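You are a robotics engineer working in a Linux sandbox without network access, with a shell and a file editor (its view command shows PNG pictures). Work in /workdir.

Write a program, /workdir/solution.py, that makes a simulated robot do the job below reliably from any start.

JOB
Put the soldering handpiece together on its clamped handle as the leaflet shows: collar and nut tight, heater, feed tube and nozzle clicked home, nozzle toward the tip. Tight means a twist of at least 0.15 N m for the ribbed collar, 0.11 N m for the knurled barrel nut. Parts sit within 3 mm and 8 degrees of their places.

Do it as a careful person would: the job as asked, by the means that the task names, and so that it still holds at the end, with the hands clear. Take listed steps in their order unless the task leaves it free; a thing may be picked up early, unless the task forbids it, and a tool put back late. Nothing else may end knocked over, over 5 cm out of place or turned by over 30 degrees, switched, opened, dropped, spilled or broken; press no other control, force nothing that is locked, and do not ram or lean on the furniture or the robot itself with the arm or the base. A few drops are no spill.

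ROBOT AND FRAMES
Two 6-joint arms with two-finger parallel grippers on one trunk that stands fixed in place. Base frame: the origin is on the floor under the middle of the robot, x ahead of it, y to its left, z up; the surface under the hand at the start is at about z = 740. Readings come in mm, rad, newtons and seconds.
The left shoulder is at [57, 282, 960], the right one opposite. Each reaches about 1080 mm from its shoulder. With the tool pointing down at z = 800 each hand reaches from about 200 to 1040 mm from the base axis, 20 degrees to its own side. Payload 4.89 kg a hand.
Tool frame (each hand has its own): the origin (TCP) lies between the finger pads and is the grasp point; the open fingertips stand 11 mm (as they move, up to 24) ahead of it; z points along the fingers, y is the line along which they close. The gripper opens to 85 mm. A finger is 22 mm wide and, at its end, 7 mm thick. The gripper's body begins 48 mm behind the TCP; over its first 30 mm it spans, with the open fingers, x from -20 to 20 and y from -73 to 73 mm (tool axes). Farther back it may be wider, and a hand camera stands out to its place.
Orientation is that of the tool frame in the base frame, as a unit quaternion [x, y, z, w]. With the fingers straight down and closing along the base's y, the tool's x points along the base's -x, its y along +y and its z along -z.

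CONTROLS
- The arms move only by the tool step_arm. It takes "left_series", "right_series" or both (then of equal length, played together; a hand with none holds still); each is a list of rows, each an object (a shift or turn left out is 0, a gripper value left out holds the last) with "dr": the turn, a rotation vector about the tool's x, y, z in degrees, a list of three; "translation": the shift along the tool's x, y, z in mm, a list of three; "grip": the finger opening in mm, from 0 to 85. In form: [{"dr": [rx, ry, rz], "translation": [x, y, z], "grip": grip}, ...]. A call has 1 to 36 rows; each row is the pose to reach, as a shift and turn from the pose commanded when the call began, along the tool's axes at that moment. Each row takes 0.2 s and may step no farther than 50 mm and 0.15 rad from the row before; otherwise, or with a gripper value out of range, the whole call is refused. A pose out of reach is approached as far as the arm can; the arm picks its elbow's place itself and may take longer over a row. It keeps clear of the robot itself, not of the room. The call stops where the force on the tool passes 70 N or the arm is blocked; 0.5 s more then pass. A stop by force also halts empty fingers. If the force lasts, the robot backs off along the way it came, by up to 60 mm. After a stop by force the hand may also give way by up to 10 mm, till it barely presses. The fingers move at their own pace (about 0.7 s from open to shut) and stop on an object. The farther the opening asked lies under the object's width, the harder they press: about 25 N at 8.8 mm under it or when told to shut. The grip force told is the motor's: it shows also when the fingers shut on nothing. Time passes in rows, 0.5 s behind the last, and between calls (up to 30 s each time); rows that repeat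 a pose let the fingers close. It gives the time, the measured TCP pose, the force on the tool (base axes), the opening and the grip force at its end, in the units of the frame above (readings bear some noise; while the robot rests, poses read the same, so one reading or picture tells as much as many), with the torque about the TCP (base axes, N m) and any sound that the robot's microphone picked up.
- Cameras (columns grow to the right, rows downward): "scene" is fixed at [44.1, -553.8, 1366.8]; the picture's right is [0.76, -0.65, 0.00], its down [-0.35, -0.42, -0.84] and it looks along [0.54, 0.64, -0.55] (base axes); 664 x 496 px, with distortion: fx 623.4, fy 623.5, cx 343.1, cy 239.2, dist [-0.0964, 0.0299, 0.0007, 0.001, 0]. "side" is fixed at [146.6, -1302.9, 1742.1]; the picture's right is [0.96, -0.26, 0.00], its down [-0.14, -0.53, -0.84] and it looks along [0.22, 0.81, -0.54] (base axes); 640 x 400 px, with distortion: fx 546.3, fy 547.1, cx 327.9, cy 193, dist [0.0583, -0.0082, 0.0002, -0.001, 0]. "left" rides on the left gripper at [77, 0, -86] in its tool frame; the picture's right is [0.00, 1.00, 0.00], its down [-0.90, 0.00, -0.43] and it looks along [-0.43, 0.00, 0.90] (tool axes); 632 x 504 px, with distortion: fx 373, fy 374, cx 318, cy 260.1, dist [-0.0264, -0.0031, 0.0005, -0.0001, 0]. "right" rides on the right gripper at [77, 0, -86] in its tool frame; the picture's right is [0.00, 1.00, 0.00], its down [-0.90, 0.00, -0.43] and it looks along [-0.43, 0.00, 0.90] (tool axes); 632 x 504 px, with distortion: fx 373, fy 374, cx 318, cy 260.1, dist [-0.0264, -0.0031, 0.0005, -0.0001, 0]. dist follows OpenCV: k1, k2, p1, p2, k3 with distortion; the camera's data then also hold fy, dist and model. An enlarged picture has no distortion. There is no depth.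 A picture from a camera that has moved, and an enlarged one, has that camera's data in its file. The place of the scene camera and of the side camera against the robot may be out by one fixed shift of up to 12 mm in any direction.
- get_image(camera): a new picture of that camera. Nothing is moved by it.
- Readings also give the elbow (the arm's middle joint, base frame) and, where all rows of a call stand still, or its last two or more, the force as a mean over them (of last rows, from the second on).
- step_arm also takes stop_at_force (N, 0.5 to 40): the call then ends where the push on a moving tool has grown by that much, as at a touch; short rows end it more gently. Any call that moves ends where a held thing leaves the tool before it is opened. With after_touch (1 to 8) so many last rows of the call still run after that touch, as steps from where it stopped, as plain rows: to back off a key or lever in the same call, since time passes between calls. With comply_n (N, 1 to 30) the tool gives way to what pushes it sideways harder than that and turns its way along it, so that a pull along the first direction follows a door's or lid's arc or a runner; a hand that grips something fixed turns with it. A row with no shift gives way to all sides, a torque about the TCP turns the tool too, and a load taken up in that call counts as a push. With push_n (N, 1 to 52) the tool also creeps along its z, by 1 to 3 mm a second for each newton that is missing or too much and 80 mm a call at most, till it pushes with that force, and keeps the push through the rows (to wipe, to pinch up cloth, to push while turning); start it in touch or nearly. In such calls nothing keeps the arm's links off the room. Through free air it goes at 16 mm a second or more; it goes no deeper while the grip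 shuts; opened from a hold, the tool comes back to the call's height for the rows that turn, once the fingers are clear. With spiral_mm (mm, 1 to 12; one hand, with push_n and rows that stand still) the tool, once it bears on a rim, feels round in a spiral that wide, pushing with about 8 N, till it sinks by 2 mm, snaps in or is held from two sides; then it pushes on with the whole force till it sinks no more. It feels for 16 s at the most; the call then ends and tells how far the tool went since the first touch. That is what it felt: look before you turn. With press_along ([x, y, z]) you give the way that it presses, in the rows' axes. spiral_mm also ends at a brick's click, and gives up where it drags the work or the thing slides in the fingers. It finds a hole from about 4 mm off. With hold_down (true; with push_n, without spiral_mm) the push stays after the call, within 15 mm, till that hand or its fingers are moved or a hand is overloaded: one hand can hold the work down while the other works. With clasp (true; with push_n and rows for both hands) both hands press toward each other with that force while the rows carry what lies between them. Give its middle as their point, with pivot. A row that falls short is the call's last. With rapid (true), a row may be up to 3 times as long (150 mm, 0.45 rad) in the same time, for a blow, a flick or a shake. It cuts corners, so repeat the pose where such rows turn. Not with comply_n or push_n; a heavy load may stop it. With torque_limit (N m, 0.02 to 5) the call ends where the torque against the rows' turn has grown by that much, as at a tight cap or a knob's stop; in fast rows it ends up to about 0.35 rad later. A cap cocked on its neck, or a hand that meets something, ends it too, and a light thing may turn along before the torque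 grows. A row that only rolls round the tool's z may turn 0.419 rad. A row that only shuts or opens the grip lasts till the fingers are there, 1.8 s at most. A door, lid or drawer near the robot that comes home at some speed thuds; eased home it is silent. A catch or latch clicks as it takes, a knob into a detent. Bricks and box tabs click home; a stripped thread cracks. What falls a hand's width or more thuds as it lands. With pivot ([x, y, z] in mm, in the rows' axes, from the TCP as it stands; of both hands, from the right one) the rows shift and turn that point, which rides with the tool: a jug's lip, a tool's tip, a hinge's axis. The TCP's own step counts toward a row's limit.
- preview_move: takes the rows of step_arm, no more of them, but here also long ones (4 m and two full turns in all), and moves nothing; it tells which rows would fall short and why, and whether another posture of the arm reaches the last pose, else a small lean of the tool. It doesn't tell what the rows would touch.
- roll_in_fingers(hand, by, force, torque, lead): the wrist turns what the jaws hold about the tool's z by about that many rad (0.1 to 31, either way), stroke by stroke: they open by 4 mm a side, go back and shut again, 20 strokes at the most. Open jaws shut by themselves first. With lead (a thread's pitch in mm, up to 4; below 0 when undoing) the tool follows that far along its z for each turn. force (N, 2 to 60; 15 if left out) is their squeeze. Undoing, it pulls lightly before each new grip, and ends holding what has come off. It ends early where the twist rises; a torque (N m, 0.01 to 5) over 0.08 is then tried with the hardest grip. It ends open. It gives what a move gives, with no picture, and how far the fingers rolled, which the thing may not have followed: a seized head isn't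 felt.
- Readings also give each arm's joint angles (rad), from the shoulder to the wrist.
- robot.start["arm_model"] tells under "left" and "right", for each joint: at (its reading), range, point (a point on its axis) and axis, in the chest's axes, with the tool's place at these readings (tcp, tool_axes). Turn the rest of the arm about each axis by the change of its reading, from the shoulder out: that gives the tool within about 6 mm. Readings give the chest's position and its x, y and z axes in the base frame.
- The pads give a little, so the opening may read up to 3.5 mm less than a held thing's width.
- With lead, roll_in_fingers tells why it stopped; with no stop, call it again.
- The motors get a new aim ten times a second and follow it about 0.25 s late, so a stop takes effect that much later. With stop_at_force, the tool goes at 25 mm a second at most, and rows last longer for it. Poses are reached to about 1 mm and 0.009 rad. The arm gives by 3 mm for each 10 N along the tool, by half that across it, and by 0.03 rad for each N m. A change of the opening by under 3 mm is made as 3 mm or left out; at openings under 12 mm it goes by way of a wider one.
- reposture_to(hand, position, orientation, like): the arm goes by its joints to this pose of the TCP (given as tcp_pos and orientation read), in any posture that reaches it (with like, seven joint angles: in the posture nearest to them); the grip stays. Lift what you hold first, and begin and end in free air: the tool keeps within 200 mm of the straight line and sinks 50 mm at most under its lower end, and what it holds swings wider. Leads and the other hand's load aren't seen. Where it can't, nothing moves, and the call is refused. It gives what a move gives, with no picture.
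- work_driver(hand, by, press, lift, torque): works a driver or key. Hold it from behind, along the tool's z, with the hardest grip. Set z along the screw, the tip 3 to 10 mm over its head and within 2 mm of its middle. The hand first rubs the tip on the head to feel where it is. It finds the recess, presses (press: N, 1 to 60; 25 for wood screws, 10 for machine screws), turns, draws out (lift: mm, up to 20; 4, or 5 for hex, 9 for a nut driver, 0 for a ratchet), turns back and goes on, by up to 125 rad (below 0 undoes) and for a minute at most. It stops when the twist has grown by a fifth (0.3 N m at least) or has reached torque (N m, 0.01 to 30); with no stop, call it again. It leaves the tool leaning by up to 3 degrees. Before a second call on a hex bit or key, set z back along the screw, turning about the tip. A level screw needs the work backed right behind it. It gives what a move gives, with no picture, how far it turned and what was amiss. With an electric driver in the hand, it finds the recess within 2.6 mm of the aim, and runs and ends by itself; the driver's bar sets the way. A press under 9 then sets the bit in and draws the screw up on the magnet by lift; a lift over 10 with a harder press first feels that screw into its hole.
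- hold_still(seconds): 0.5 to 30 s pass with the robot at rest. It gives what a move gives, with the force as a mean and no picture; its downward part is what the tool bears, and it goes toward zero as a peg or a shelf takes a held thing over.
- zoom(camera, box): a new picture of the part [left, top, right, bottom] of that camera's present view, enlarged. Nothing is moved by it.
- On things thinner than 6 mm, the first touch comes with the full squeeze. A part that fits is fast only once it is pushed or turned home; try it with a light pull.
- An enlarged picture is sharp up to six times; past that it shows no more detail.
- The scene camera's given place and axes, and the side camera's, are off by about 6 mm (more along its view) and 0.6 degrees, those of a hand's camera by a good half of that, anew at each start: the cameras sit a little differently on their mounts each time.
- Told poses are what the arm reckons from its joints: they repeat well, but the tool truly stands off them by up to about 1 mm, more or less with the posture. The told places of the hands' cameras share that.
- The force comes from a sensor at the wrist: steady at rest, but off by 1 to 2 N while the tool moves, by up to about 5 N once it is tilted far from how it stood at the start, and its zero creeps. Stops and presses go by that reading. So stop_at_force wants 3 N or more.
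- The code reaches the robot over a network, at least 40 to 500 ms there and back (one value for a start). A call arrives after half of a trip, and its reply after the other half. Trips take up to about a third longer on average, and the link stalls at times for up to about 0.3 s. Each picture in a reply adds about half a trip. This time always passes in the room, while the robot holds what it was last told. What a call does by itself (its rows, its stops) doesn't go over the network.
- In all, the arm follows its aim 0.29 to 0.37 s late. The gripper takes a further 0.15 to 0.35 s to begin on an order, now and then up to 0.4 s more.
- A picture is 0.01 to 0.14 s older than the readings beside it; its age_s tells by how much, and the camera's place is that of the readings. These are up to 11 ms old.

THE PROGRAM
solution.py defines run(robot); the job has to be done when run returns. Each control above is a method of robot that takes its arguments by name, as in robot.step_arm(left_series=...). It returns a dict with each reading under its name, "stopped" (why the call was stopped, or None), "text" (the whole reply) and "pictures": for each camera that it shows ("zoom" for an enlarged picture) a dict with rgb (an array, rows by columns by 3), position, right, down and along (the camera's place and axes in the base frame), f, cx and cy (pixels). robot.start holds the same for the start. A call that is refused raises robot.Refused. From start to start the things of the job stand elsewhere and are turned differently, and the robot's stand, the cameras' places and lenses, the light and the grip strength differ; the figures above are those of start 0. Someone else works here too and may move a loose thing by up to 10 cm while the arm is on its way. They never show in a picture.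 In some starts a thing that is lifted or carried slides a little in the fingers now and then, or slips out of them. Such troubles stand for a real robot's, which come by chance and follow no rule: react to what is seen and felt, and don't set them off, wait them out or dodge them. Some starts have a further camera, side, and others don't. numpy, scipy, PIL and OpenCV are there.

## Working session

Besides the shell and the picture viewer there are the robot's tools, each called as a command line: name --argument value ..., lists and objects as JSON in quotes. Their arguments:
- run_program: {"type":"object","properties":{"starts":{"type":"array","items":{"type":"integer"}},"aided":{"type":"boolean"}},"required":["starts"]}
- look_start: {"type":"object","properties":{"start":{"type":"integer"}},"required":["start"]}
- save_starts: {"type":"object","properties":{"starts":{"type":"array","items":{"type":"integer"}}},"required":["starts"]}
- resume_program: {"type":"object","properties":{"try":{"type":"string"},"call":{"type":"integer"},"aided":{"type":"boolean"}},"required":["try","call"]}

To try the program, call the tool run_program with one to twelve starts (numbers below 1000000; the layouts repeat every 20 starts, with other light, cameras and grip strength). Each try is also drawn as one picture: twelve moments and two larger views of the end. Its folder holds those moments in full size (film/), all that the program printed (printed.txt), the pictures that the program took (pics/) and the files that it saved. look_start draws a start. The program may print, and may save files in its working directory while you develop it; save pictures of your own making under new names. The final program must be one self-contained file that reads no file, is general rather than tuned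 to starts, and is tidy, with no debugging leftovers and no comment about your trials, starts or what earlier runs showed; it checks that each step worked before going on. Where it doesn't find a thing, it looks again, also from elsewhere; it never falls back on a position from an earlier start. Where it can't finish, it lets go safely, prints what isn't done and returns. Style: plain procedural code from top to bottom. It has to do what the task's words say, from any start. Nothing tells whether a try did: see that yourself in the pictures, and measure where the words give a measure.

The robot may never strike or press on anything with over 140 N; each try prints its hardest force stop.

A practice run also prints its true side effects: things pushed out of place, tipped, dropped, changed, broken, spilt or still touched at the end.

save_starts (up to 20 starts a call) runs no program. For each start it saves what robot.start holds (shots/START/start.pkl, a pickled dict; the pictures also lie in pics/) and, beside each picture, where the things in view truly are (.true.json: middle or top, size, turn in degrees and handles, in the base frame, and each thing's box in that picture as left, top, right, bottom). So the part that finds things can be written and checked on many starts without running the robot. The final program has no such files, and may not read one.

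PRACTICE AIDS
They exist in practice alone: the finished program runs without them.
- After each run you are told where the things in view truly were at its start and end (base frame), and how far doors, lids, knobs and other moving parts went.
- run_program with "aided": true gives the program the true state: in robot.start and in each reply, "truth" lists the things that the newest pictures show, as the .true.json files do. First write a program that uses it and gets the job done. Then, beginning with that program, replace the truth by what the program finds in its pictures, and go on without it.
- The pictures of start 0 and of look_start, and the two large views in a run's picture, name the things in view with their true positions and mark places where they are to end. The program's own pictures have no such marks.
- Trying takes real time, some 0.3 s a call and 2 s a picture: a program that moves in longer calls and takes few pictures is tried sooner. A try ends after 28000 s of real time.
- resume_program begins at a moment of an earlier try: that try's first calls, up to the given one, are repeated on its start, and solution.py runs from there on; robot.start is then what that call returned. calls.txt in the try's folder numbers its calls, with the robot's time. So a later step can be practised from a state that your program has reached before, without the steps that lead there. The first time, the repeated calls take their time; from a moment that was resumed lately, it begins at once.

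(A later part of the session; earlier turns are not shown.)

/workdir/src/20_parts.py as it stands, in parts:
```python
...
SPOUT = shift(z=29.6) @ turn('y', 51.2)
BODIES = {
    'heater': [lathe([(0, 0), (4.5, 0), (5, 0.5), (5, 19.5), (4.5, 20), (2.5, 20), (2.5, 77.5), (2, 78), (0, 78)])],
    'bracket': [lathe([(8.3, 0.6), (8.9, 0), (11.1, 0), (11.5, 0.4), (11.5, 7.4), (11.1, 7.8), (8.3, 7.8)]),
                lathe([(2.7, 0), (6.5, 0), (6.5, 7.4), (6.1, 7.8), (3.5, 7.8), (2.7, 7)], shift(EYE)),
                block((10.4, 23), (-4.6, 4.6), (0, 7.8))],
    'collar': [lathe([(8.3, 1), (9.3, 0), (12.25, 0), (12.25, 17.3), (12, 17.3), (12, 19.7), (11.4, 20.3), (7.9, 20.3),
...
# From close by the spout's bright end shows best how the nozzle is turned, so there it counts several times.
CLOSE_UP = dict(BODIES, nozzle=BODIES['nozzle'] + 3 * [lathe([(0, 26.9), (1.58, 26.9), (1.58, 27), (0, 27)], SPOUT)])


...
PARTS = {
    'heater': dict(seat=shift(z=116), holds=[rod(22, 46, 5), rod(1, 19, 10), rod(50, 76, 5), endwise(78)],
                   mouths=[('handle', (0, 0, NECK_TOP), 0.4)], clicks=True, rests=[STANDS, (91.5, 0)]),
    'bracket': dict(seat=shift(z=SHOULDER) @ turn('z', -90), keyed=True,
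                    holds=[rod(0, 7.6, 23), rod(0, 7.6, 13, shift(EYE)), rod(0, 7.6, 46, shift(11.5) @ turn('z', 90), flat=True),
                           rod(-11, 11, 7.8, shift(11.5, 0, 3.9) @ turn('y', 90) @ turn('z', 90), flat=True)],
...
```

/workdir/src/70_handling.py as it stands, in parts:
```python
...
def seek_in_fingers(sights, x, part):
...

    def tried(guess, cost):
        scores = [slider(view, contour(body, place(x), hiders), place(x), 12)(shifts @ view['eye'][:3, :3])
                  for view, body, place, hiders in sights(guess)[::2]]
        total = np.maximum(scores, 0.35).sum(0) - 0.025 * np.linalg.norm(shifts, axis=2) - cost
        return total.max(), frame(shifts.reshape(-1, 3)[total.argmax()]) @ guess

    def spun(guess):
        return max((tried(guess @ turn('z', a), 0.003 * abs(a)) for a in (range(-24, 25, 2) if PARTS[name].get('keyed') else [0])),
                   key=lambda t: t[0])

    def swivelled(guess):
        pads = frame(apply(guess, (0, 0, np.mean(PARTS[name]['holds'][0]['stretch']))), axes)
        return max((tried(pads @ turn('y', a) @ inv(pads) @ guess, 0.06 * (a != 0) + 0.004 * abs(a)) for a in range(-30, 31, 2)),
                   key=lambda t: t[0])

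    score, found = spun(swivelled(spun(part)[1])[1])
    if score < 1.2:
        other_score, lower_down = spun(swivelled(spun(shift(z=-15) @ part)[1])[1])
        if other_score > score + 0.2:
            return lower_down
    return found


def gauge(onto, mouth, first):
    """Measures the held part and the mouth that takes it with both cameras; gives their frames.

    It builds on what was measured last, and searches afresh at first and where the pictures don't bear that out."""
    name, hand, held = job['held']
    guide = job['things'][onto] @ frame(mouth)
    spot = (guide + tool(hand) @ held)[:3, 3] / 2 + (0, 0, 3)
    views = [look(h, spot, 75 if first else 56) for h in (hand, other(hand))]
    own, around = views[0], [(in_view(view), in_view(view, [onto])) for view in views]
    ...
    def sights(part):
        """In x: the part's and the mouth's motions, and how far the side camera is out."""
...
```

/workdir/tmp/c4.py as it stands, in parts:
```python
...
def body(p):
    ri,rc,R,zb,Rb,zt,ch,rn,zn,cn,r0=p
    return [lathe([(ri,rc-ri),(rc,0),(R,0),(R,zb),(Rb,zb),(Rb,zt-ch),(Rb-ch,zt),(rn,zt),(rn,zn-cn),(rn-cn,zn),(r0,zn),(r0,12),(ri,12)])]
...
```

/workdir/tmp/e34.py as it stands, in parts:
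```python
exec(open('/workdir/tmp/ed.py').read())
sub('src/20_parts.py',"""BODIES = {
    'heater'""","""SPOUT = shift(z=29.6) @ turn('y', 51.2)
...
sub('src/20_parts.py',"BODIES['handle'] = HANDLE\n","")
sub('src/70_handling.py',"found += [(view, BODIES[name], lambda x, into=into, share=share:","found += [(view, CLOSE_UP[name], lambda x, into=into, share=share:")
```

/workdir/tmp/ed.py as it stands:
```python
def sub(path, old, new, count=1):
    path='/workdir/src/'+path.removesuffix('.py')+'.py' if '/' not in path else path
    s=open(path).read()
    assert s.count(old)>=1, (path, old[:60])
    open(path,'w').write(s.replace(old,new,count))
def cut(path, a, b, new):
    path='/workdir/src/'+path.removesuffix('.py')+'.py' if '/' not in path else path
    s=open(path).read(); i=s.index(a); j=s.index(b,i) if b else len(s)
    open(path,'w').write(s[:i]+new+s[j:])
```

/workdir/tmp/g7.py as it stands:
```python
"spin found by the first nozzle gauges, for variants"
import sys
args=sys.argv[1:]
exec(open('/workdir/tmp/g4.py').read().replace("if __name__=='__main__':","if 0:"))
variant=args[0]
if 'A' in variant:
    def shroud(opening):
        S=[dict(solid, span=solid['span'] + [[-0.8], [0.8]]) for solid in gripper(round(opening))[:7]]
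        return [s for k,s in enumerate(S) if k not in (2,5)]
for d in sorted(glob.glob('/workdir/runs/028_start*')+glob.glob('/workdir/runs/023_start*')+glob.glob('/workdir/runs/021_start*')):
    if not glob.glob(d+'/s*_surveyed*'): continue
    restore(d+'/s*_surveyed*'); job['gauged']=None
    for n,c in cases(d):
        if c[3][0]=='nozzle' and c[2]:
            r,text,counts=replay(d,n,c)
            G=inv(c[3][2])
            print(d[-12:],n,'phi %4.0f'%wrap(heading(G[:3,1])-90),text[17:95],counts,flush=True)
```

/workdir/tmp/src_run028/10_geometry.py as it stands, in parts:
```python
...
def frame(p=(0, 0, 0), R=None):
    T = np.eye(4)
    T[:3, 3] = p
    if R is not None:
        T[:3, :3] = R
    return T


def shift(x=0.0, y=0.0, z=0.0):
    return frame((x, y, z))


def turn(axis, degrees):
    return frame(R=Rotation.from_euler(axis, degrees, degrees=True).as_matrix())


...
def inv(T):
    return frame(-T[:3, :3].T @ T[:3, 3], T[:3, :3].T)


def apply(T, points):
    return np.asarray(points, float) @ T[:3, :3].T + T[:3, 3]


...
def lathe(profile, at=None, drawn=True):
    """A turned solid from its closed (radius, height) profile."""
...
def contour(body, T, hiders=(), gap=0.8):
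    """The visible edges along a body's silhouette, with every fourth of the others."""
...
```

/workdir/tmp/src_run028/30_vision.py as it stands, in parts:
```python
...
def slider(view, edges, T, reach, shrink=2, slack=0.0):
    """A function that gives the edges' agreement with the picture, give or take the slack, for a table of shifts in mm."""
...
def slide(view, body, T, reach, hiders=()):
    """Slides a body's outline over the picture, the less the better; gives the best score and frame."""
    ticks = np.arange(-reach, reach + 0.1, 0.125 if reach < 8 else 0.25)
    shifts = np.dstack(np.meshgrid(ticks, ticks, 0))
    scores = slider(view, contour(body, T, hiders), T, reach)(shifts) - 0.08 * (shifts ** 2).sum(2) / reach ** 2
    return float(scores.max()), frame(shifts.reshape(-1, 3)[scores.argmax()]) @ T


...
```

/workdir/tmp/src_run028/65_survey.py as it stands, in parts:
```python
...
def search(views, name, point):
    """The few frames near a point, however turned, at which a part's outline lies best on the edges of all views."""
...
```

```bash
cd /workdir; cat > tmp/e35.py <<'E'
exec(open('/workdir/tmp/ed.py').read())
sub('src/20_parts.py',"""CLOSE_UP = dict(BODIES, nozzle=BODIES['nozzle'] + 3 * [lathe([(0, 26.9), (1.58, 26.9), (1.58, 27), (0, 27)], SPOUT)])
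""","""SPOUT_END = 3 * [lathe([(0, 26.9), (1.58, 26.9), (1.58, 27), (0, 27)], SPOUT)]
CLOSE_UP = dict(BODIES, nozzle=BODIES['nozzle'] + SPOUT_END)
""")
cut('src/70_handling.py',"    def tried(guess, cost):","def gauge(",'''    def tried(guess, cost):
        scores = [slider(view, contour(body[:1] if name == 'nozzle' else body, place(x), hiders), place(x), 12)(
            shifts @ view['eye'][:3, :3]) for view, body, place, hiders in sights(guess)[::2]]
        total = np.maximum(scores, 0.35).sum(0) - 0.025 * np.linalg.norm(shifts, axis=2) - cost
        return total.max(), frame(shifts.reshape(-1, 3)[total.argmax()]) @ guess

    def spun(guess):
        return max((tried(guess @ turn('z', a), 0.003 * abs(a)) for a in (range(-24, 25, 2) if name == 'bracket' else [0])),
                   key=lambda t: t[0])

    def swivelled(guess):
        pads = frame(apply(guess, (0, 0, np.mean(PARTS[name]['holds'][0]['stretch']))), axes)
        return max((tried(pads @ turn('y', a) @ inv(pads) @ guess, 0.06 * (a != 0) + 0.004 * abs(a)) for a in range(-30, 31, 2)),
                   key=lambda t: t[0])

    score, found = spun(swivelled(spun(part)[1])[1])
    if score < 1.2:
        other_score, lower_down = spun(swivelled(spun(shift(z=-15) @ part)[1])[1])
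        found = lower_down if other_score > score + 0.2 else found
    if name == 'nozzle':
        view, _, place, _ = sights(found)[0]
        score, spin = max((slide(view, SPOUT_END, place(x) @ turn('z', a), 1.2)[0] - 0.002 * abs(a), a) for a in np.arange(-30, 30.1, 0.5))
        print('spout %.2f %.1f' % (score, spin))  #D
        found = found @ turn('z', spin * (score > 0.6))
    return found


''')
E
./py tmp/e35.py; sed -i 's/text\[17:95\]/text[:110]/' tmp/g7.py
(./py tmp/g7.py 0 > tmp/o0.txt 2>&1 &) ; ./py tmp/g7.py A > tmp/oA.txt 2>&1; sleep 3; cat tmp/o0.txt | cut -c1-170; echo; diff <(cut -c1-75 tmp/o0.txt) <(cut -c1-75 tmp/oA.txt) | grep '>'
```

```text
/021_start76 376 phi  165 spout 0.95 0.5 || gauge nozzle wide [0.79 0.82 0.58 0.64] slid [-0.14  0.5  -0.13] [-0.21 -0.04 -0.6 ] [-0.33  [186, 145, 60, 128]
/021_start77 372 phi -165 spout 0.78 3.0 || gauge nozzle wide [0.67 0.77 0.48 0.7 ] slid [-0.04 -1.01 -0.83] [-0.75  0.37 -1.39] [-0.33  [197, 151, 78, 132]
/021_start78 499 phi -150 spout 0.93 1.0 || gauge nozzle wide [0.84 0.85 0.48 0.64] slid [-0.21 -0.4  -0.48] [-0.46  0.41 -0.7 ] [ 1.31  [153, 177, 93, 122]
/021_start80 377 phi -165 spout 0.89 1.5 || gauge nozzle wide [0.71 0.82 0.35 0.74] slid [-0.35 -0.87 -0.39] [-0.29  0.46 -0.63] [-0.11  [204, 149, 89, 128]
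/021_start81 356 phi -165 spout 0.91 1.0 || gauge nozzle wide [0.83 0.74 0.3  0.66] slid [-0.33 -1.04 -0.31] [-0.64  0.45 -0.46] [-0.25  [201, 167, 92, 127]
/021_start82 352 phi -165 spout 0.94 -0.5 || gauge nozzle wide [0.83 0.73 0.36 0.72] slid [-0.14 -1.2  -0.14] [-0.08  0.29 -0.15] [-1.66 [202, 166, 84, 129]
/021_start83 369 phi -165 spout 0.94 -0.5 || gauge nozzle wide [0.82 0.84 0.56 0.74] slid [-0.67 -0.33 -0.19] [-0.24  0.42 -0.22] [0.56  [181, 155, 28, 125]
/021_start84 612 phi -165 spout 0.94 1.0 || gauge nozzle wide [0.83 0.81 0.62 0.71] slid [-0.01  0.55  1.51] [-0.09 -0.51 -1.64] [ 1.23  [163, 144, 92, 124]
/021_start86 606 phi -165 spout 0.78 1.5 || gauge nozzle wide [0.48 0.74 0.45 0.69] slid [-0.11 -0.83  0.13] [-0.05  1.92 -2.42] [-0.73  [202, 174, 82, 126]
/021_start87 407 phi -165 spout 0.95 -1.5 || gauge nozzle wide [0.84 0.86 0.55 0.7 ] slid [-0.58  0.66 -0.16] [-0.02  0.31  0.13] [1.4   [178, 148, 58, 126]
/023_start89 773 phi -165 spout 0.54 6.0 || gauge nozzle wide [0.58 0.8  0.61 0.72] slid [ 1.14 -1.14  2.68] [ 0.05 -2.47  0.2 ] [-0.34  [174, 149, 98, 129]
/023_start89 808 phi -165 spout 0.94 -1.0 || gauge nozzle wide [0.81 0.86 0.55 0.75] slid [ 0.   -0.67  0.42] [ 0.42 -0.51 -0.16] [1.55  [184, 146, 32, 123]
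/023_start90 799 phi  100 spout 0.60 -2.0 || gauge nozzle wide [0.56 0.82 0.53 0.79] slid [ 1.01  1.95 -0.95] [-0.48  0.16  0.54] [0.95  [200, 124, 92, 121]
/023_start90 827 phi  135 spout 0.83 -0.5 || gauge nozzle wide [0.76 0.86 0.41 0.76] slid [ 0.07 -0.12  0.68] [ 0.36 -0.27 -0.08] [ 0.35 [184, 168, 24, 120]
/023_start96 551 phi -165 spout 0.94 -2.5 || gauge nozzle wide [0.8  0.84 0.49 0.73] slid [-0.24  0.44 -0.21] [0.13 0.06 1.55] [0.92 1.4 [179, 150, 27, 126]
/023_start98 996 phi  -97 spout 0.47 3.0 || gauge nozzle wide [0.63 0.76 0.48 0.75] slid [ 0.44 -0.18  1.68] [ 1.38  1.62 -0.91] [0.47 0 [174, 106, 117, 128]
/023_start98 1044 phi -150 spout 0.87 2.0 || gauge nozzle wide [0.69 0.83 0.55 0.8 ] slid [-0.01 -1.62  1.63] [-0.4   0.42 -0.53] [ 0.82  [192, 158, 31, 126]
028_start101 428 phi -165 spout 0.96 0.0 || gauge nozzle wide [0.84 0.8  0.67 0.62] slid [-0.14  1.03  0.43] [ 0.15 -0.48 -0.23] [0.71 2 [191, 131, 60, 128]
028_start101 455 phi  -15 spout -0.00 0.0 || gauge nozzle wide [0.67 0.81 0.7  0.61] slid [0.44 0.98 0.33] [ 0.18  0.12 -0.3 ] [0.87 1.1 [120, 223, 38, 124]
028_start102 404 phi -165 spout 0.95 -1.0 || gauge nozzle wide [0.79 0.81 0.53 0.65] slid [-0.49  0.86  0.25] [0.27 0.09 1.24] [-0.82  0 [197, 163, 58, 127]
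028_start103 448 phi -128 spout 0.18 -25.0 || gauge nozzle wide [0.43 0.8  0.46 0.64] slid [-1.27 -0.57 -1.03] [ 0.37 -0.16 -0.76] [ 1.1 [121, 165, 97, 126]
028_start104 425 phi -165 spout 0.96 -1.0 || gauge nozzle wide [0.83 0.82 0.65 0.74] slid [ 0.39  0.9  -0.23] [ 0.32 -0.    1.  ] [-0.16 [196, 148, 58, 124]
028_start104 455 phi  -15 spout -0.00 0.0 || gauge nozzle wide [0.6  0.81 0.65 0.75] slid [-0.07  0.86  0.96] [ 0.57 -0.02 -0.71] [0.34  [124, 211, 32, 124]
028_start104 492 phi  -15 spout -0.00 0.0 || gauge nozzle wide [0.58 0.83 0.65 0.73] slid [0.04 0.86 1.04] [ 0.51 -0.02 -0.66] [0.23 0.0 [125, 208, 32, 126]
028_start104 523 phi  -15 spout -0.00 0.0 || gauge nozzle wide [0.58 0.82 0.63 0.73] slid [0.   0.85 0.55] [ 0.44 -0.04 -0.28] [ 0.52 -0 [124, 210, 33, 125]
028_start104 550 phi  -15 spout -0.00 0.0 || gauge nozzle wide [0.51 0.83 0.59 0.73] slid [0.53 0.91 0.52] [0.18 0.   0.08] [0.67 0.02 0 [125, 209, 33, 124]
028_start104 577 phi  -15 spout -0.00 0.0 || gauge nozzle wide [0.58 0.84 0.7  0.71] slid [-0.19  0.91  0.94] [ 0.44 -0.   -0.27] [ 0.51 [124, 207, 34, 126]
028_start105 388 phi -165 spout 0.94 -2.0 || gauge nozzle wide [0.78 0.81 0.52 0.67] slid [-0.41  0.55  0.41] [ 0.22 -0.01  1.69] [ 0.66 [182, 144, 92, 123]
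028_start106 367 phi -165 spout 0.88 -0.5 || gauge nozzle wide [0.68 0.73 0.58 0.64] slid [-0.59 -1.23 -0.63] [-0.33  0.3  -0.26] [-0.24 [200, 159, 85, 129]
028_start107 433 phi -165 spout 0.93 2.5 || gauge nozzle wide [0.83 0.71 0.43 0.69] slid [-0.63 -0.55 -0.45] [-0.29  0.53 -1.42] [-1.07  [186, 163, 80, 128]
028_start108 449 phi  165 spout 0.93 -1.5 || gauge nozzle wide [0.8  0.81 0.45 0.7 ] slid [ 0.17 -0.51 -0.17] [0.4  0.63 0.3 ] [ 0.08 -0 [180, 150, 60, 124]
028_start109 526 phi -165 spout 0.94 0.0 || gauge nozzle wide [0.82 0.79 0.56 0.7 ] slid [ 0.09 -0.76 -1.32] [-0.07  0.22 -0.06] [ 0.01  [197, 162, 87, 131]
028_start110 423 phi -165 spout 0.92 0.0 || gauge nozzle wide [0.81 0.81 0.49 0.74] slid [ 0.27  0.07 -0.99] [-0.87  0.49 -0.07] [-0.2   [190, 141, 60, 127]
028_start111 380 phi -165 spout 0.94 -3.0 || gauge nozzle wide [0.85 0.85 0.46 0.75] slid [0.02 1.29 0.15] [ 0.21 -0.63  1.9 ] [0.82 1.0 [186, 139, 58, 128]
028_start111 434 phi -165 spout 0.79 10.0 || gauge nozzle wide [0.8  0.82 0.43 0.77] slid [-0.5  -0.04  0.62] [-0.21  0.26 -9.74] [ 0.83 [158, 168, 27, 126]
028_start112 384 phi -165 spout 0.82 0.5 || gauge nozzle wide [0.72 0.8  0.44 0.73] slid [-0.5  -1.36  0.38] [ 0.06  1.19 -1.  ] [ 0.38  [198, 142, 69, 126]
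028_start112 424 phi -165 spout 0.89 3.5 || gauge nozzle wide [0.61 0.85 0.57 0.7 ] slid [-0.99  0.6   0.96] [-0.2  -0.04 -3.28] [0.74 0 [142, 143, 31, 127]

> /021_start78 499 phi -150 spout 0.93 1.0 || gauge nozzle wide [0.83 0.85 0.
> /021_start87 407 phi -165 spout 0.95 -1.5 || gauge nozzle wide [0.82 0.86 0
> /023_start96 551 phi -165 spout 0.94 -2.5 || gauge nozzle wide [0.78 0.84 0
> 028_start104 425 phi -165 spout 0.96 -1.0 || gauge nozzle wide [0.82 0.82 0
> 028_start108 449 phi  165 spout 0.93 -1.5 || gauge nozzle wide [0.79 0.81 0
> 028_start111 380 phi -165 spout 0.94 -3.0 || gauge nozzle wide [0.84 0.84 0
> 028_start112 424 phi -165 spout 0.89 3.5 || gauge nozzle wide [0.6  0.85 0.
```

```bash
cd /workdir; cat > tmp/e36.py <<'E'
exec(open('/workdir/tmp/ed.py').read())
cut('src/70_handling.py',"    def tried(guess, cost):","def gauge(",'''    def tried(guess, cost, solids=None):
        scores = [slider(view, contour(body[:solids], place(x), hiders), place(x), 12)(shifts @ view['eye'][:3, :3])
                  for view, body, place, hiders in sights(guess)[::2]]
        total = np.maximum(scores, 0.35).sum(0) - 0.025 * np.linalg.norm(shifts, axis=2) - cost
        return total.max(), frame(shifts.reshape(-1, 3)[total.argmax()]) @ guess

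    def spun(guess):
        if name != 'nozzle':
            return max((tried(guess @ turn('z', a), 0.003 * abs(a)) for a in (range(-24, 25, 2) if name == 'bracket' else [0])),
                       key=lambda t: t[0])
        score, guess = tried(guess, 0, solids=1)
        view, _, place, _ = sights(guess)[0]
        clearness, spin = max((slide(view, SPOUT_END, place(x) @ turn('z', a), 1.2)[0] - 0.002 * abs(a), a)
                              for a in np.arange(-30, 30.1, 0.5))
        print('spout %.2f %.1f' % (clearness, spin))  #D
        return score, guess @ turn('z', spin * (clearness > 0.6))

    def swivelled(guess):
        pads = frame(apply(guess, (0, 0, np.mean(PARTS[name]['holds'][0]['stretch']))), axes)
        return max((tried(pads @ turn('y', a) @ inv(pads) @ guess, 0.06 * (a != 0) + 0.004 * abs(a)) for a in range(-30, 31, 2)),
                   key=lambda t: t[0])

    score, found = spun(swivelled(spun(part)[1])[1])
    if score < 1.2:
        other_score, lower_down = spun(swivelled(spun(shift(z=-15) @ part)[1])[1])
        if other_score > score + 0.2:
            return lower_down
    return found


''')
E
./py tmp/e36.py; sed -i "s/text\[:110\]/text.replace('|| ','').replace('gauge nozzle wide','').replace('spout ','s')[:120]/" tmp/g7.py
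./py tmp/g7.py 0 | cut -c1-190
```

```text
/021_start76 376 phi  165 s0.95 0.5 s0.95 0.0  [0.79 0.82 0.58 0.64] slid [-0.14  0.5  -0.13] [-0.21 -0.04 -0.6 ] [-0.33 -0.4   0.29] [ 0.41 -0.72 [186, 145, 60, 128]
/021_start77 372 phi -165 s0.87 0.5 s0.78 2.5 s0.66 -13.0 s0.68 0.0  [0.67 0.77 0.48 0.7 ] slid [-0.03 -1.01 -0.84] [-0.75  0.37 -1.41] [-0.33 -1. [197, 151, 78, 132]
/021_start78 499 phi -150 s0.93 1.0 s0.93 0.0 s0.34 27.0 s0.34 27.0  [0.84 0.85 0.48 0.64] slid [-0.21 -0.4  -0.48] [-0.46  0.41 -0.7 ] [ 1.31 -1. [153, 177, 93, 122]
/021_start80 377 phi -165 s0.89 1.5 s0.92 0.0 s0.41 18.5 s0.41 18.5  [0.72 0.82 0.33 0.74] slid [-0.26 -0.82 -0.45] [-0.38  0.5  -0.55] [-0.11 -1. [204, 149, 88, 128]
/021_start81 356 phi -165 s0.91 1.0 s0.93 1.5 s0.61 -15.0 s0.64 0.0  [0.82 0.73 0.31 0.66] slid [-0.28 -1.09 -0.42] [-0.5   0.45 -0.71] [-0.26 -0. [201, 166, 92, 127]
/021_start82 352 phi -165 s0.94 -0.5 s0.94 0.0 s0.40 -9.5 s0.40 -9.5  [0.83 0.73 0.36 0.72] slid [-0.14 -1.2  -0.14] [-0.08  0.29 -0.15] [-1.66 -0 [202, 166, 84, 129]
/021_start83 369 phi -165 s0.94 -0.5 s0.96 1.0 s0.37 20.0 s0.37 20.0  [0.81 0.84 0.53 0.74] slid [-0.82 -0.34 -0.05] [-0.17  0.41 -0.36] [0.58 0.1 [175, 155, 28, 125]
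/021_start84 612 phi -165 s0.94 1.0 s0.94 0.0 s0.65 -19.0 s0.69 0.0  [0.83 0.81 0.62 0.71] slid [-0.01  0.55  1.51] [-0.09 -0.51 -1.64] [ 1.23 -0. [163, 144, 92, 124]
/021_start86 606 phi -165 s0.95 0.0 s0.96 -2.0 s0.43 -14.5 s0.43 -14.5  [0.81 0.73 0.41 0.7 ] slid [-0.5  -0.7   0.05] [0.12 0.14 0.09] [-0.74 -1. [187, 173, 82, 126]
/021_start87 407 phi -165 s0.95 -1.5 s0.95 0.0 s0.57 -18.5 s0.57 -18.5  [0.84 0.86 0.55 0.7 ] slid [-0.58  0.66 -0.16] [-0.02  0.31  0.13] [1.4  0 [178, 148, 58, 126]
/023_start89 773 phi -165 s0.46 9.5 s0.94 0.5 s0.51 11.0 s0.95 0.5  [0.8  0.81 0.63 0.72] slid [-0.92 -0.18  2.33] [-0.05 -4.4  -2.  ] [-0.4   1.2 [149, 151, 92, 129]
/023_start89 808 phi -165 s0.94 -1.0 s0.94 0.0 s0.61 -14.0 s0.64 0.0  [0.81 0.86 0.55 0.75] slid [ 0.   -0.67  0.42] [ 0.42 -0.51 -0.16] [1.55 0.5 [184, 146, 32, 123]
/023_start90 799 phi  100 s0.65 -2.5 s0.66 0.0 s0.03 23.0 s0.03 23.0  [0.75 0.82 0.55 0.79] slid [ 1.23  1.61 -0.95] [-1.3   0.11  0.58] [0.95 0.1 [200, 124, 96, 121]
/023_start90 827 phi  135 s0.83 -0.5 s0.83 0.0 s0.47 18.0 s0.47 18.0  [0.76 0.86 0.41 0.76] slid [ 0.07 -0.12  0.68] [ 0.36 -0.27 -0.08] [ 0.35 -0 [184, 168, 24, 120]
/023_start96 551 phi -165 s0.94 -2.5 s0.94 0.0 s0.44 -15.0 s0.44 -15.0  [0.8  0.84 0.49 0.73] slid [-0.24  0.44 -0.21] [0.13 0.06 1.55] [0.92 1.4  [179, 150, 27, 126]
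/023_start98 996 phi  -97 s0.49 0.5 s0.49 0.5 s0.43 -25.0 s0.43 -25.0  [0.7  0.77 0.52 0.75] slid [-0.03  0.    1.46] [ 0.24  0.31 -0.26] [0.45 0. [177, 105, 114, 128]
/023_start98 1044 phi -150 s0.91 0.0 s0.87 2.0 s0.36 29.5 s0.39 -4.0  [0.69 0.83 0.55 0.8 ] slid [-0.01 -1.62  1.63] [-0.4   0.42 -0.53] [ 0.82 -0. [192, 158, 31, 126]
028_start101 428 phi -165 s0.96 0.0 s0.96 0.0  [0.84 0.8  0.67 0.62] slid [-0.14  1.03  0.43] [ 0.15 -0.48 -0.23] [0.71 2.   0.27] [-1.76 -1.07  0 [191, 131, 60, 128]
028_start101 455 phi  -15 s-0.00 0.0 s-0.00 0.0  [0.67 0.81 0.7  0.61] slid [0.44 0.98 0.33] [ 0.18  0.12 -0.3 ] [0.87 1.16 0.74] [-1.36 -0.7   0. [120, 223, 38, 124]
028_start102 404 phi -165 s0.95 -1.0 s0.95 0.0 s0.34 18.5 s0.34 18.5  [0.79 0.81 0.53 0.65] slid [-0.49  0.86  0.25] [0.27 0.09 1.24] [-0.82  0.5  [197, 163, 58, 127]
028_start103 448 phi -128 s0.12 -26.0 s0.03 -26.0 s0.24 -24.5 s0.24 -24.5  [0.45 0.84 0.62 0.61] slid [-1.65 -0.48 -1.99] [ 1.45 -6.04 -0.92] [ 1. [120, 151, 90, 123]
028_start104 425 phi -165 s0.95 -1.0 s0.96 0.0  [0.83 0.82 0.65 0.74] slid [ 0.39  0.9  -0.23] [ 0.32 -0.    1.  ] [-0.16 -0.12  0.33] [-2.01 -1.6 [196, 148, 58, 124]
028_start104 455 phi  -15 s-0.00 0.0 s-0.00 0.0  [0.6  0.81 0.65 0.75] slid [-0.07  0.86  0.96] [ 0.57 -0.02 -0.71] [0.34 0.1  0.35] [-2.25 -1.64  [124, 211, 32, 124]
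028_start104 492 phi  -15 s-0.00 0.0 s-0.00 0.0  [0.58 0.83 0.65 0.73] slid [0.04 0.86 1.04] [ 0.51 -0.02 -0.66] [0.23 0.07 0.48] [-1.86 -1.52  0. [125, 208, 32, 126]
028_start104 523 phi  -15 s-0.00 0.0 s-0.00 0.0  [0.58 0.82 0.63 0.73] slid [0.   0.85 0.55] [ 0.44 -0.04 -0.28] [ 0.52 -0.35  0.37] [-2.02 -1.07  [124, 210, 33, 125]
028_start104 550 phi  -15 s-0.00 0.0 s-0.00 0.0  [0.51 0.83 0.59 0.73] slid [0.53 0.91 0.52] [0.18 0.   0.08] [0.67 0.02 0.45] [-2.24 -1.53  0.14] [125, 209, 33, 124]
028_start104 577 phi  -15 s-0.00 0.0 s-0.00 0.0  [0.51 0.84 0.72 0.71] slid [0.08 0.96 0.97] [0.18 3.97 0.28] [ 0.54 -0.02  0.36] [-2.07 -1.37  0. [122, 208, 34, 126]
028_start105 388 phi -165 s0.94 -2.0 s0.94 0.0 s0.41 -3.5 s0.41 -3.5  [0.78 0.81 0.52 0.67] slid [-0.41  0.55  0.41] [ 0.22 -0.01  1.69] [ 0.66 -0 [182, 144, 92, 123]
028_start106 367 phi -165 s0.88 -0.5 s0.88 0.0 s0.73 -11.0 s0.75 0.0  [0.68 0.73 0.58 0.64] slid [-0.59 -1.23 -0.63] [-0.33  0.3  -0.26] [-0.24 -1 [200, 159, 85, 129]
028_start107 433 phi -165 s0.93 2.5 s0.95 0.0 s0.43 8.5 s0.43 8.5  [0.82 0.71 0.45 0.68] slid [-1.13 -0.54  0.1 ] [-0.21  0.48 -1.54] [-1.01 -0.17 [187, 163, 80, 128]
028_start108 449 phi  165 s0.93 -1.5 s0.93 0.0 s0.46 -17.5 s0.46 -17.5  [0.8  0.81 0.46 0.7 ] slid [ 0.17 -0.51 -0.16] [0.4  0.63 0.29] [ 0.07 -0. [180, 150, 61, 124]
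028_start109 526 phi -165 s0.94 0.0 s0.95 0.0 s0.61 -10.5 s0.63 0.0  [0.82 0.77 0.61 0.7 ] slid [-0.31 -0.75 -0.71] [-0.07  0.29  0.05] [ 0.08 -1. [196, 166, 86, 131]
028_start110 423 phi -165 s0.92 0.0 s0.92 0.0 s0.32 10.0 s0.32 10.0  [0.81 0.81 0.49 0.74] slid [ 0.27  0.07 -0.99] [-0.87  0.49 -0.07] [-0.2   1. [190, 141, 60, 127]
028_start111 380 phi -165 s0.92 -1.5 s0.95 -1.5 s0.45 -16.5 s0.45 -16.5  [0.85 0.85 0.46 0.75] slid [0.02 1.29 0.15] [ 0.21 -0.63  1.9 ] [0.82 1.0 [186, 139, 58, 128]
028_start111 434 phi -165 s0.79 10.0 s0.83 0.5 s0.54 23.0 s0.54 23.0  [0.8  0.82 0.42 0.77] slid [-0.54 -0.08  0.71] [-0.09  0.31 -9.9 ] [ 0.85 -0 [158, 168, 27, 126]
028_start112 384 phi -165 s0.83 0.5 s0.83 0.0 s0.68 -14.0 s0.71 0.0  [0.52 0.8  0.5  0.74] slid [-0.66 -1.07 -0.07] [-0.2  -0.02  0.05] [ 0.34 -0. [198, 142, 83, 126]
028_start112 424 phi -165 s0.89 3.5 s0.89 0.0 s0.45 14.5 s0.45 14.5  [0.61 0.85 0.57 0.7 ] slid [-0.99  0.6   0.96] [-0.2  -0.04 -3.28] [0.74 0.71 [142, 143, 31, 127]
```

```bash
cd /workdir; cat > tmp/e37.py <<'E'
exec(open('/workdir/tmp/ed.py').read())
sub('src/70_handling.py',"        score, guess = tried(guess, 0, solids=1)\n","        _, guess = tried(guess, 0, solids=1)\n")
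sub('src/70_handling.py',"        return score, guess @ turn('z', spin * (clearness > 0.6))\n","        return tried(guess @ turn('z', spin * (clearness > 0.6)), 0)\n")
E
./py tmp/e37.py; ./py tmp/g7.py 0 | cut -c1-190
```

```text
/021_start76 376 phi  165 s0.95 0.5 s0.95 0.0  [0.79 0.82 0.58 0.64] slid [-0.14  0.5  -0.13] [-0.21 -0.04 -0.6 ] [-0.33 -0.4   0.29] [ 0.41 -0.72 [186, 145, 60, 128]
/021_start77 372 phi -165 s0.87 0.5 s0.78 2.5 s0.66 -13.0 s0.68 0.0  [0.67 0.77 0.48 0.7 ] slid [-0.04 -1.01 -0.83] [-0.75  0.37 -1.39] [-0.33 -1. [197, 151, 78, 132]
/021_start78 499 phi -150 s0.93 1.0 s0.93 0.0 s0.34 27.0 s0.34 27.0  [0.84 0.81 0.5  0.64] slid [-0.27 -0.39 -0.38] [-0.47  0.42 -0.69] [ 1.3  -1. [153, 185, 94, 122]
/021_start80 377 phi -165 s0.89 1.5 s0.89 0.0 s0.41 18.5 s0.41 18.5  [0.74 0.82 0.32 0.74] slid [-0.29 -0.96 -0.75] [-0.18  0.3  -0.67] [-0.11 -1. [201, 149, 86, 128]
/021_start81 356 phi -165 s0.91 1.0 s0.93 1.5 s0.61 -15.0 s0.64 0.0  [0.83 0.74 0.28 0.66] slid [-0.27 -1.05 -0.34] [-0.62  0.51 -0.53] [-0.25 -0. [201, 167, 92, 127]
/021_start82 352 phi -165 s0.94 -0.5 s0.94 0.0 s0.40 -9.5 s0.40 -9.5  [0.81 0.72 0.41 0.74] slid [-0.38 -1.29  0.07] [-0.01  0.27  0.  ] [-1.65 -0 [200, 169, 91, 127]
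/021_start83 369 phi -165 s0.94 -0.5 s0.96 1.0 s0.37 20.0 s0.37 20.0  [0.81 0.84 0.53 0.74] slid [-0.82 -0.34 -0.05] [-0.17  0.41 -0.36] [0.58 0.1 [175, 155, 28, 125]
/021_start84 612 phi -165 s0.94 1.0 s0.94 0.0  [0.8  0.81 0.62 0.71] slid [0.19 0.54 1.33] [ 0.02 -0.45 -1.89] [ 1.22 -0.35  0.65] [-2.6   0.81 -0 [157, 143, 91, 124]
/021_start86 606 phi -165 s0.95 0.0 s0.96 -2.0 s0.43 -14.5 s0.43 -14.5  [0.81 0.73 0.41 0.7 ] slid [-0.5  -0.7   0.05] [0.12 0.14 0.09] [-0.74 -1. [187, 173, 82, 126]
/021_start87 407 phi -165 s0.95 -1.5 s0.95 0.0 s0.57 -18.5 s0.57 -18.5  [0.84 0.86 0.55 0.7 ] slid [-0.58  0.66 -0.16] [-0.02  0.31  0.13] [1.4  0 [178, 148, 58, 126]
/023_start89 773 phi -165 s0.46 9.5 s0.94 0.5  [0.8  0.81 0.63 0.72] slid [-0.92 -0.18  2.33] [-0.05 -4.4  -2.  ] [-0.4   1.27  0.64] [ 0.61 -0.48 [149, 151, 92, 129]
/023_start89 808 phi -165 s0.94 -1.0 s0.94 0.0 s0.61 -14.0 s0.64 0.0  [0.79 0.86 0.55 0.75] slid [ 0.16 -0.64  0.27] [ 0.39 -0.5  -0.25] [1.53 0.5 [186, 146, 32, 123]
/023_start90 799 phi  100 s0.65 -2.5 s0.66 0.0 s0.03 23.0 s0.03 23.0  [0.75 0.82 0.55 0.79] slid [ 1.23  1.61 -0.95] [-1.3   0.11  0.58] [0.95 0.1 [200, 124, 96, 121]
/023_start90 827 phi  135 s0.83 -0.5 s0.83 0.0 s0.47 18.0 s0.47 18.0  [0.76 0.86 0.41 0.76] slid [ 0.07 -0.12  0.68] [ 0.36 -0.27 -0.08] [ 0.35 -0 [184, 168, 24, 120]
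/023_start96 551 phi -165 s0.94 -2.5 s0.94 0.0 s0.44 -15.0 s0.44 -15.0  [0.8  0.84 0.49 0.73] slid [-0.24  0.44 -0.21] [0.13 0.06 1.55] [0.92 1.4  [179, 150, 27, 126]
/023_start98 996 phi  -97 s0.49 0.5 s0.49 0.5 s0.43 -25.0 s0.43 -25.0  [0.7  0.77 0.52 0.75] slid [-0.03  0.    1.46] [ 0.24  0.31 -0.26] [0.45 0. [177, 105, 114, 128]
/023_start98 1044 phi -150 s0.91 0.0 s0.87 2.0 s0.36 29.5 s0.39 -4.0  [0.64 0.79 0.52 0.8 ] slid [-0.29 -1.48  1.64] [ 0.1   0.39 -1.65] [ 0.84 -0. [192, 166, 31, 126]
028_start101 428 phi -165 s0.96 0.0 s0.96 0.0  [0.84 0.8  0.67 0.62] slid [-0.14  1.03  0.43] [ 0.15 -0.48 -0.23] [0.71 2.   0.27] [-1.76 -1.07  0 [191, 131, 60, 128]
028_start101 455 phi  -15 s-0.00 0.0 s-0.00 0.0  [0.67 0.81 0.7  0.61] slid [0.44 0.98 0.33] [ 0.18  0.12 -0.3 ] [0.87 1.16 0.74] [-1.36 -0.7   0. [120, 223, 38, 124]
028_start102 404 phi -165 s0.95 -1.0 s0.95 0.0 s0.34 18.5 s0.34 18.5  [0.82 0.81 0.52 0.65] slid [ 0.29  0.75 -0.84] [0.53 0.07 0.66] [-0.9   0.74 [198, 163, 67, 125]
028_start103 448 phi -128 s0.12 -26.0 s0.03 -26.0 s0.24 -24.5 s0.24 -24.5  [0.45 0.84 0.62 0.61] slid [-1.66 -0.48 -1.98] [ 1.48 -6.04 -0.94] [ 1. [120, 151, 90, 123]
028_start104 425 phi -165 s0.95 -1.0 s0.96 0.0  [0.83 0.82 0.65 0.74] slid [ 0.39  0.9  -0.23] [ 0.32 -0.    1.  ] [-0.16 -0.12  0.33] [-2.01 -1.6 [196, 148, 58, 124]
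028_start104 455 phi  -15 s-0.00 0.0 s-0.00 0.0 s-0.00 0.0 s-0.00 0.0  [0.6  0.81 0.65 0.75] slid [-0.07  0.86  0.96] [ 0.57 -0.02 -0.71] [0.34 0. [124, 211, 32, 124]
028_start104 492 phi  -15 s-0.00 0.0 s-0.00 0.0 s-0.00 0.0 s-0.00 0.0  [0.58 0.83 0.65 0.73] slid [0.04 0.86 1.04] [ 0.51 -0.02 -0.66] [0.23 0.07  [125, 208, 32, 126]
028_start104 523 phi  -15 s-0.00 0.0 s-0.00 0.0 s-0.00 0.0 s-0.00 0.0  [0.58 0.82 0.63 0.73] slid [0.   0.85 0.55] [ 0.44 -0.04 -0.28] [ 0.52 -0.3 [124, 210, 33, 125]
028_start104 550 phi  -15 s-0.00 0.0 s-0.00 0.0 s-0.00 0.0 s-0.00 0.0  [0.51 0.83 0.59 0.73] slid [0.53 0.91 0.52] [0.18 0.   0.08] [0.67 0.02 0.4 [125, 209, 33, 124]
028_start104 577 phi  -15 s-0.00 0.0 s-0.00 0.0  [0.51 0.84 0.72 0.71] slid [0.08 0.96 0.97] [0.18 3.97 0.28] [ 0.54 -0.02  0.36] [-2.07 -1.37  0. [122, 208, 34, 126]
028_start105 388 phi -165 s0.94 -2.0 s0.94 0.0  [0.78 0.81 0.52 0.67] slid [-0.41  0.55  0.41] [ 0.22 -0.01  1.69] [ 0.66 -0.24  0.37] [-1.3   0.8 [182, 144, 92, 123]
028_start106 367 phi -165 s0.88 -0.5 s0.88 0.0 s0.73 -11.0 s0.75 0.0  [0.68 0.73 0.58 0.64] slid [-0.59 -1.23 -0.63] [-0.33  0.3  -0.26] [-0.24 -1 [200, 159, 85, 129]
028_start107 433 phi -165 s0.93 2.5 s0.94 0.0 s0.43 8.5 s0.43 8.5  [0.84 0.71 0.4  0.68] slid [-0.63 -0.51 -0.48] [-0.43  0.49 -1.22] [-1.07  0.06 [186, 163, 81, 128]
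028_start108 449 phi  165 s0.93 -1.5 s0.93 0.0 s0.46 -17.5 s0.46 -17.5  [0.8  0.8  0.49 0.7 ] slid [-0.41 -0.47  0.53] [0.24 0.55 0.39] [ 0.01 -0. [177, 150, 72, 124]
028_start109 526 phi -165 s0.94 0.0 s0.95 0.0  [0.82 0.77 0.61 0.7 ] slid [-0.31 -0.75 -0.71] [-0.07  0.29  0.05] [ 0.08 -1.09  0.67] [-0.08  1.02 [196, 166, 86, 131]
028_start110 423 phi -165 s0.92 0.0 s0.92 0.0 s0.32 10.0 s0.32 10.0  [0.8  0.81 0.47 0.74] slid [ 0.27  0.04 -0.94] [-0.74  0.56 -0.27] [-0.19  1. [189, 138, 60, 127]
028_start111 380 phi -165 s0.92 -1.5 s0.95 -1.5 s0.45 -16.5 s0.45 -16.5  [0.85 0.85 0.49 0.75] slid [ 0.2   1.29 -0.02] [ 0.16 -0.57  1.97] [0.8   [187, 139, 58, 128]
028_start111 434 phi -165 s0.79 10.0 s0.83 0.5 s0.54 23.0 s0.54 23.0  [0.8  0.82 0.42 0.77] slid [-0.56 -0.07  0.73] [-0.11  0.32 -9.88] [ 0.85 -0 [158, 168, 27, 126]
028_start112 384 phi -165 s0.83 0.5 s0.83 0.0 s0.68 -14.0 s0.71 0.0  [0.52 0.8  0.5  0.74] slid [-0.66 -1.07 -0.07] [-0.2  -0.02  0.05] [ 0.34 -0. [198, 142, 83, 126]
028_start112 424 phi -165 s0.89 3.5 s0.89 0.0 s0.45 14.5 s0.45 14.5  [0.61 0.85 0.57 0.7 ] slid [-0.99  0.6   0.96] [-0.2  -0.04 -3.28] [0.74 0.71 [142, 143, 31, 127]
```

```bash
cd /workdir; grep -h "roll_in_fingers" runs/028_start10[2-4]/log.txt | cut -c1-260
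```

```text
   #192 t=427 roll_in_fingers {'hand': 'right', 'by': 12.5, 'torque': 0.22499999999999998, 'lead': 0.2} [559.8, 30.8, 889.0] F [-0.8, 0.4, -0.7] w 37.9 | fingers rolled: 12.497 strokes: 6
   #194 t=465 roll_in_fingers {'hand': 'right', 'by': 12.5, 'torque': 0.22499999999999998, 'lead': 0.2} [559.5, 31.0, 891.2] F [-0.4, 1.0, -0.3] w 37.7 | fingers rolled: 6.353 strokes: 5 stopped: the twist at the wrist rose to the torque asked for
   #196 t=482 roll_in_fingers {'hand': 'right', 'by': 12.5, 'torque': 0.22499999999999998, 'lead': 0.2} [559.8, 30.9, 891.1] F [-0.9, 0.6, -0.1] w 37.7 | fingers rolled: 0.506 strokes: 2 stopped: the twist at the wrist rose to the torque asked for
   #198 t=497 roll_in_fingers {'hand': 'right', 'by': 12.5, 'torque': 0.22499999999999998, 'lead': 0.2} [559.2, 29.7, 891.2] F [-0.3, 0.6, -0.2] w 37.7 | fingers rolled: 0.506 strokes: 2 stopped: the twist at the wrist rose to the torque asked for
   #200 t=535 roll_in_fingers {'hand': 'right', 'by': 12.5, 'torque': 0.22499999999999998, 'lead': 0.2} [559.0, 30.9, 891.5] F [-0.2, 0.5, 0.0] w 37.7 | fingers rolled: 3.194 strokes: 5 stopped: the twist at the wrist rose to the torque asked for
   #210 t=568 roll_in_fingers {'hand': 'right', 'by': 12.5, 'torque': 0.22499999999999998, 'lead': 0.2} [559.3, 30.7, 891.7] F [-0.9, 0.0, 0.0] w 36.7 | fingers rolled: 0.017 strokes: 2 stopped: the twist at the wrist rose to the torque asked for
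   #347 t=865 roll_in_fingers {'hand': 'left', 'by': 12.5, 'torque': 0.165, 'lead': 0.2} [560.0, 30.0, 916.0] F [-0.5, -0.4, -1.2] w 34.8 | fingers rolled: 12.497 strokes: 6
   #349 t=917 roll_in_fingers {'hand': 'left', 'by': 12.5, 'torque': 0.165, 'lead': 0.2} [559.5, 30.2, 916.5] F [-0.1, -0.7, -1.1] w 34.3 | fingers rolled: 12.497 strokes: 6
   #351 t=931 roll_in_fingers {'hand': 'left', 'by': 12.5, 'torque': 0.165, 'lead': 0.2} [559.6, 30.3, 917.9] F [-0.3, -0.8, -1.0] w 34.8 | fingers rolled: 0.262 strokes: 2 stopped: the twist at the wrist rose to the torque asked for
   #178 t=395 roll_in_fingers {'hand': 'left', 'by': 12.5, 'torque': 0.22499999999999998, 'lead': 0.2} [559.5, 129.8, 888.9] F [-0.5, -0.1, -0.3] w 36.3 | fingers rolled: 12.497 strokes: 6
   #180 t=434 roll_in_fingers {'hand': 'left', 'by': 12.5, 'torque': 0.22499999999999998, 'lead': 0.2} [560.1, 129.9, 890.7] F [-0.9, -0.2, -0.4] w 37.3 | fingers rolled: 6.842 strokes: 5 stopped: the twist at the wrist rose to the torque asked for
   #182 t=448 roll_in_fingers {'hand': 'left', 'by': 12.5, 'torque': 0.22499999999999998, 'lead': 0.2} [560.0, 130.0, 891.7] F [-0.6, -0.1, -0.6] w 37.3 | fingers rolled: 0.0 strokes: 2 stopped: the twist at the wrist rose to the torque asked for
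   #316 t=737 roll_in_fingers {'hand': 'left', 'by': 12.5, 'torque': 0.165, 'lead': 0.2} [559.8, 130.0, 917.1] F [-0.4, -0.6, -0.4] w 34.7 | fingers rolled: 12.497 strokes: 6
   #318 t=798 roll_in_fingers {'hand': 'left', 'by': 12.5, 'torque': 0.165, 'lead': 0.2} [560.4, 129.7, 917.1] F [-0.9, -0.7, -0.5] w 34.5 | fingers rolled: 11.886 strokes: 7 stopped: the twist at the wrist rose to the torque asked for
   #320 t=811 roll_in_fingers {'hand': 'left', 'by': 12.5, 'torque': 0.165, 'lead': 0.2} [560.4, 129.9, 918.4] F [-1.0, -0.2, -0.1] w 34.7 | fingers rolled: 0.017 strokes: 2 stopped: the twist at the wrist rose to the torque asked for
   #209 t=509 roll_in_fingers {'hand': 'right', 'by': 12.5, 'torque': 0.22499999999999998, 'lead': 0.2} [560.1, 29.6, 890.1] F [-0.1, -0.1, -0.4] w 38.1 | fingers rolled: 12.497 strokes: 6
   #211 t=547 roll_in_fingers {'hand': 'right', 'by': 12.5, 'torque': 0.22499999999999998, 'lead': 0.2} [560.8, 29.7, 890.6] F [-0.5, -0.2, -0.2] w 37.6 | fingers rolled: 6.318 strokes: 5 stopped: the twist at the wrist rose to the torque asked for
   #213 t=609 roll_in_fingers {'hand': 'right', 'by': 12.5, 'torque': 0.22499999999999998, 'lead': 0.2} [559.7, 30.1, 892.0] F [-0.5, -0.5, -0.3] w 37.6 | fingers rolled: 6.929 strokes: 8
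   #215 t=628 roll_in_fingers {'hand': 'right', 'by': 12.5, 'torque': 0.22499999999999998, 'lead': 0.2} [559.6, 29.1, 892.1] F [-0.3, -0.5, -0.2] w 37.6 | fingers rolled: 0.96 strokes: 2 stopped: the twist at the wrist rose to the torque asked for
   #217 t=657 roll_in_fingers {'hand': 'right', 'by': 12.5, 'torque': 0.22499999999999998, 'lead': 0.2} [559.2, 29.6, 892.2] F [-0.2, -0.2, -0.2] w 37.6 | fingers rolled: 3.281 strokes: 4 stopped: the twist at the wrist rose to the torque asked for
   #227 t=714 roll_in_fingers {'hand': 'right', 'by': 12.5, 'torque': 0.22499999999999998, 'lead': 0.2} [560.5, 30.0, 892.3] F [-0.6, -0.5, -0.4] w 36.8 | fingers rolled: 3.543 strokes: 5 stopped: the twist at the wrist rose to the torque asked for
   #229 t=731 roll_in_fingers {'hand': 'right', 'by': 12.5, 'torque': 0.22499999999999998, 'lead': 0.2} [559.8, 29.8, 892.4] F [-0.6, -0.4, -0.4] w 36.8 | fingers rolled: 0.471 strokes: 2 stopped: the twist at the wrist rose to the torque asked for
   #231 t=747 roll_in_fingers {'hand': 'right', 'by': 12.5, 'torque': 0.22499999999999998, 'lead': 0.2} [560.0, 29.8, 892.3] F [-0.6, -0.2, -0.3] w 36.8 | fingers rolled: 0.471 strokes: 2 stopped: the twist at the wrist rose to the torque asked for
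   #233 t=804 roll_in_fingers {'hand': 'right', 'by': 12.5, 'torque': 0.22499999999999998, 'lead': 0.2} [560.7, 30.4, 892.0] F [-0.6, -0.5, -0.2] w 36.8 | fingers rolled: 3.805 strokes: 7 stopped: the twist at the wrist rose to the torque asked for
   #235 t=820 roll_in_fingers {'hand': 'right', 'by': 12.5, 'torque': 0.22499999999999998, 'lead': 0.2} [560.0, 29.4, 891.8] F [-0.1, -0.5, 0.0] w 36.5 | fingers rolled: 0.0 strokes: 2 stopped: the twist at the wrist rose to the torque asked for
   #373 t=1124 roll_in_fingers {'hand': 'left', 'by': 12.5, 'torque': 0.165, 'lead': 0.2} [560.0, 30.0, 918.6] F [-0.1, 0.1, -0.3] w 34.7 | fingers rolled: 12.497 strokes: 6
   #375 t=1176 roll_in_fingers {'hand': 'left', 'by': 12.5, 'torque': 0.165, 'lead': 0.2} [560.6, 29.3, 919.0] F [0.0, 0.4, 0.0] w 34.7 | fingers rolled: 12.497 strokes: 6
   #377 t=1190 roll_in_fingers {'hand': 'left', 'by': 12.5, 'torque': 0.165, 'lead': 0.2} [559.9, 29.8, 919.1] F [0.4, 0.6, -0.3] w 34.4 | fingers rolled: 0.157 strokes: 2 stopped: the twist at the wrist rose to the torque asked for
```

```bash
cd /workdir; cat > tmp/t1.py <<'E'
import glob,re
for f in sorted(glob.glob('/workdir/runs/0[12]*_start*/log.txt')):
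    seq={}
    for l in open(f):
        if 'roll_in_fingers' in l and 'fingers rolled' in l:
            t=re.search(r"'torque': ([0-9.]+)",l).group(1)[:5]; r=float(re.search(r'rolled: (-?[0-9.]+)',l).group(1))
            s=re.search(r'stopped: (.*)',l); seq.setdefault(t,[]).append((r,'' if not s else 'T' if 'torque asked' in s.group(1) else '?'+s.group(1)[:40]))
    out=[]
    for t,q in seq.items():
        k=next((i for i,x in enumerate(q) if x[1]),len(q)-1)
        tot=sum(x[0] for x in q[:k+1]); rest=q[k+1:]
        if len(rest)!=1 or rest[0][0]>.3 or abs(tot-(18.85 if t.startswith('0.22') else 25.1))>1.5 or q[k][1]!='T': out.append('%s first stop %.1f%s then %s'%(t,tot,q[k][1],' '.join('%.1f%s'%x for x in rest)))
    if out: print(f[14:-8],out)
E
python3 tmp/t1.py; ls runs | wc -l; du -sh runs; df -h . | tail -1
```

```text
017_start47 ['0.224 first stop 18.8T then 0.3T 0.3T 0.0T', '0.165 first stop 25.0T then ']
017_start50 ['0.165 first stop 25.0T then ']
018_start53 ['0.165 first stop 25.0T then ']
021_start78 ['0.165 first stop 25.0T then ']
021_start82 ['0.165 first stop 25.0T then ']
021_start83 ['0.165 first stop 25.0T then ']
021_start84 ['0.165 first stop 25.0T then ']
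021_start87 ['0.224 first stop 18.8T then 0.3T 0.3T 0.3T 0.3T 0.3T 0.3T 0.3T 0.3T 0.3T 0.0T']
023_start90 ['0.165 first stop 24.4T then 0.4T 0.0T']
023_start91 ['0.165 first stop 25.0T then ']
023_start96 ['0.165 first stop 25.0T then ']
023_start98 ['0.165 first stop 24.4T then 0.3T 0.0T']
028_start102 ['0.224 first stop 18.9T then 0.5T 0.5T 3.2T 0.0T', '0.165 first stop 25.3T then ']
028_start104 ['0.224 first stop 18.8T then 6.9 1.0T 3.3T 3.5T 0.5T 0.5T 3.8T 0.0T', '0.165 first stop 25.2T then ']
028_start105 ['0.165 first stop 25.0T then ']
028_start110 ['0.165 first stop 25.1T then ']
028_start111 ['0.165 first stop 25.0T then ']
109
12G	runs
/dev/vda        252G   14G   68G  17% /
```

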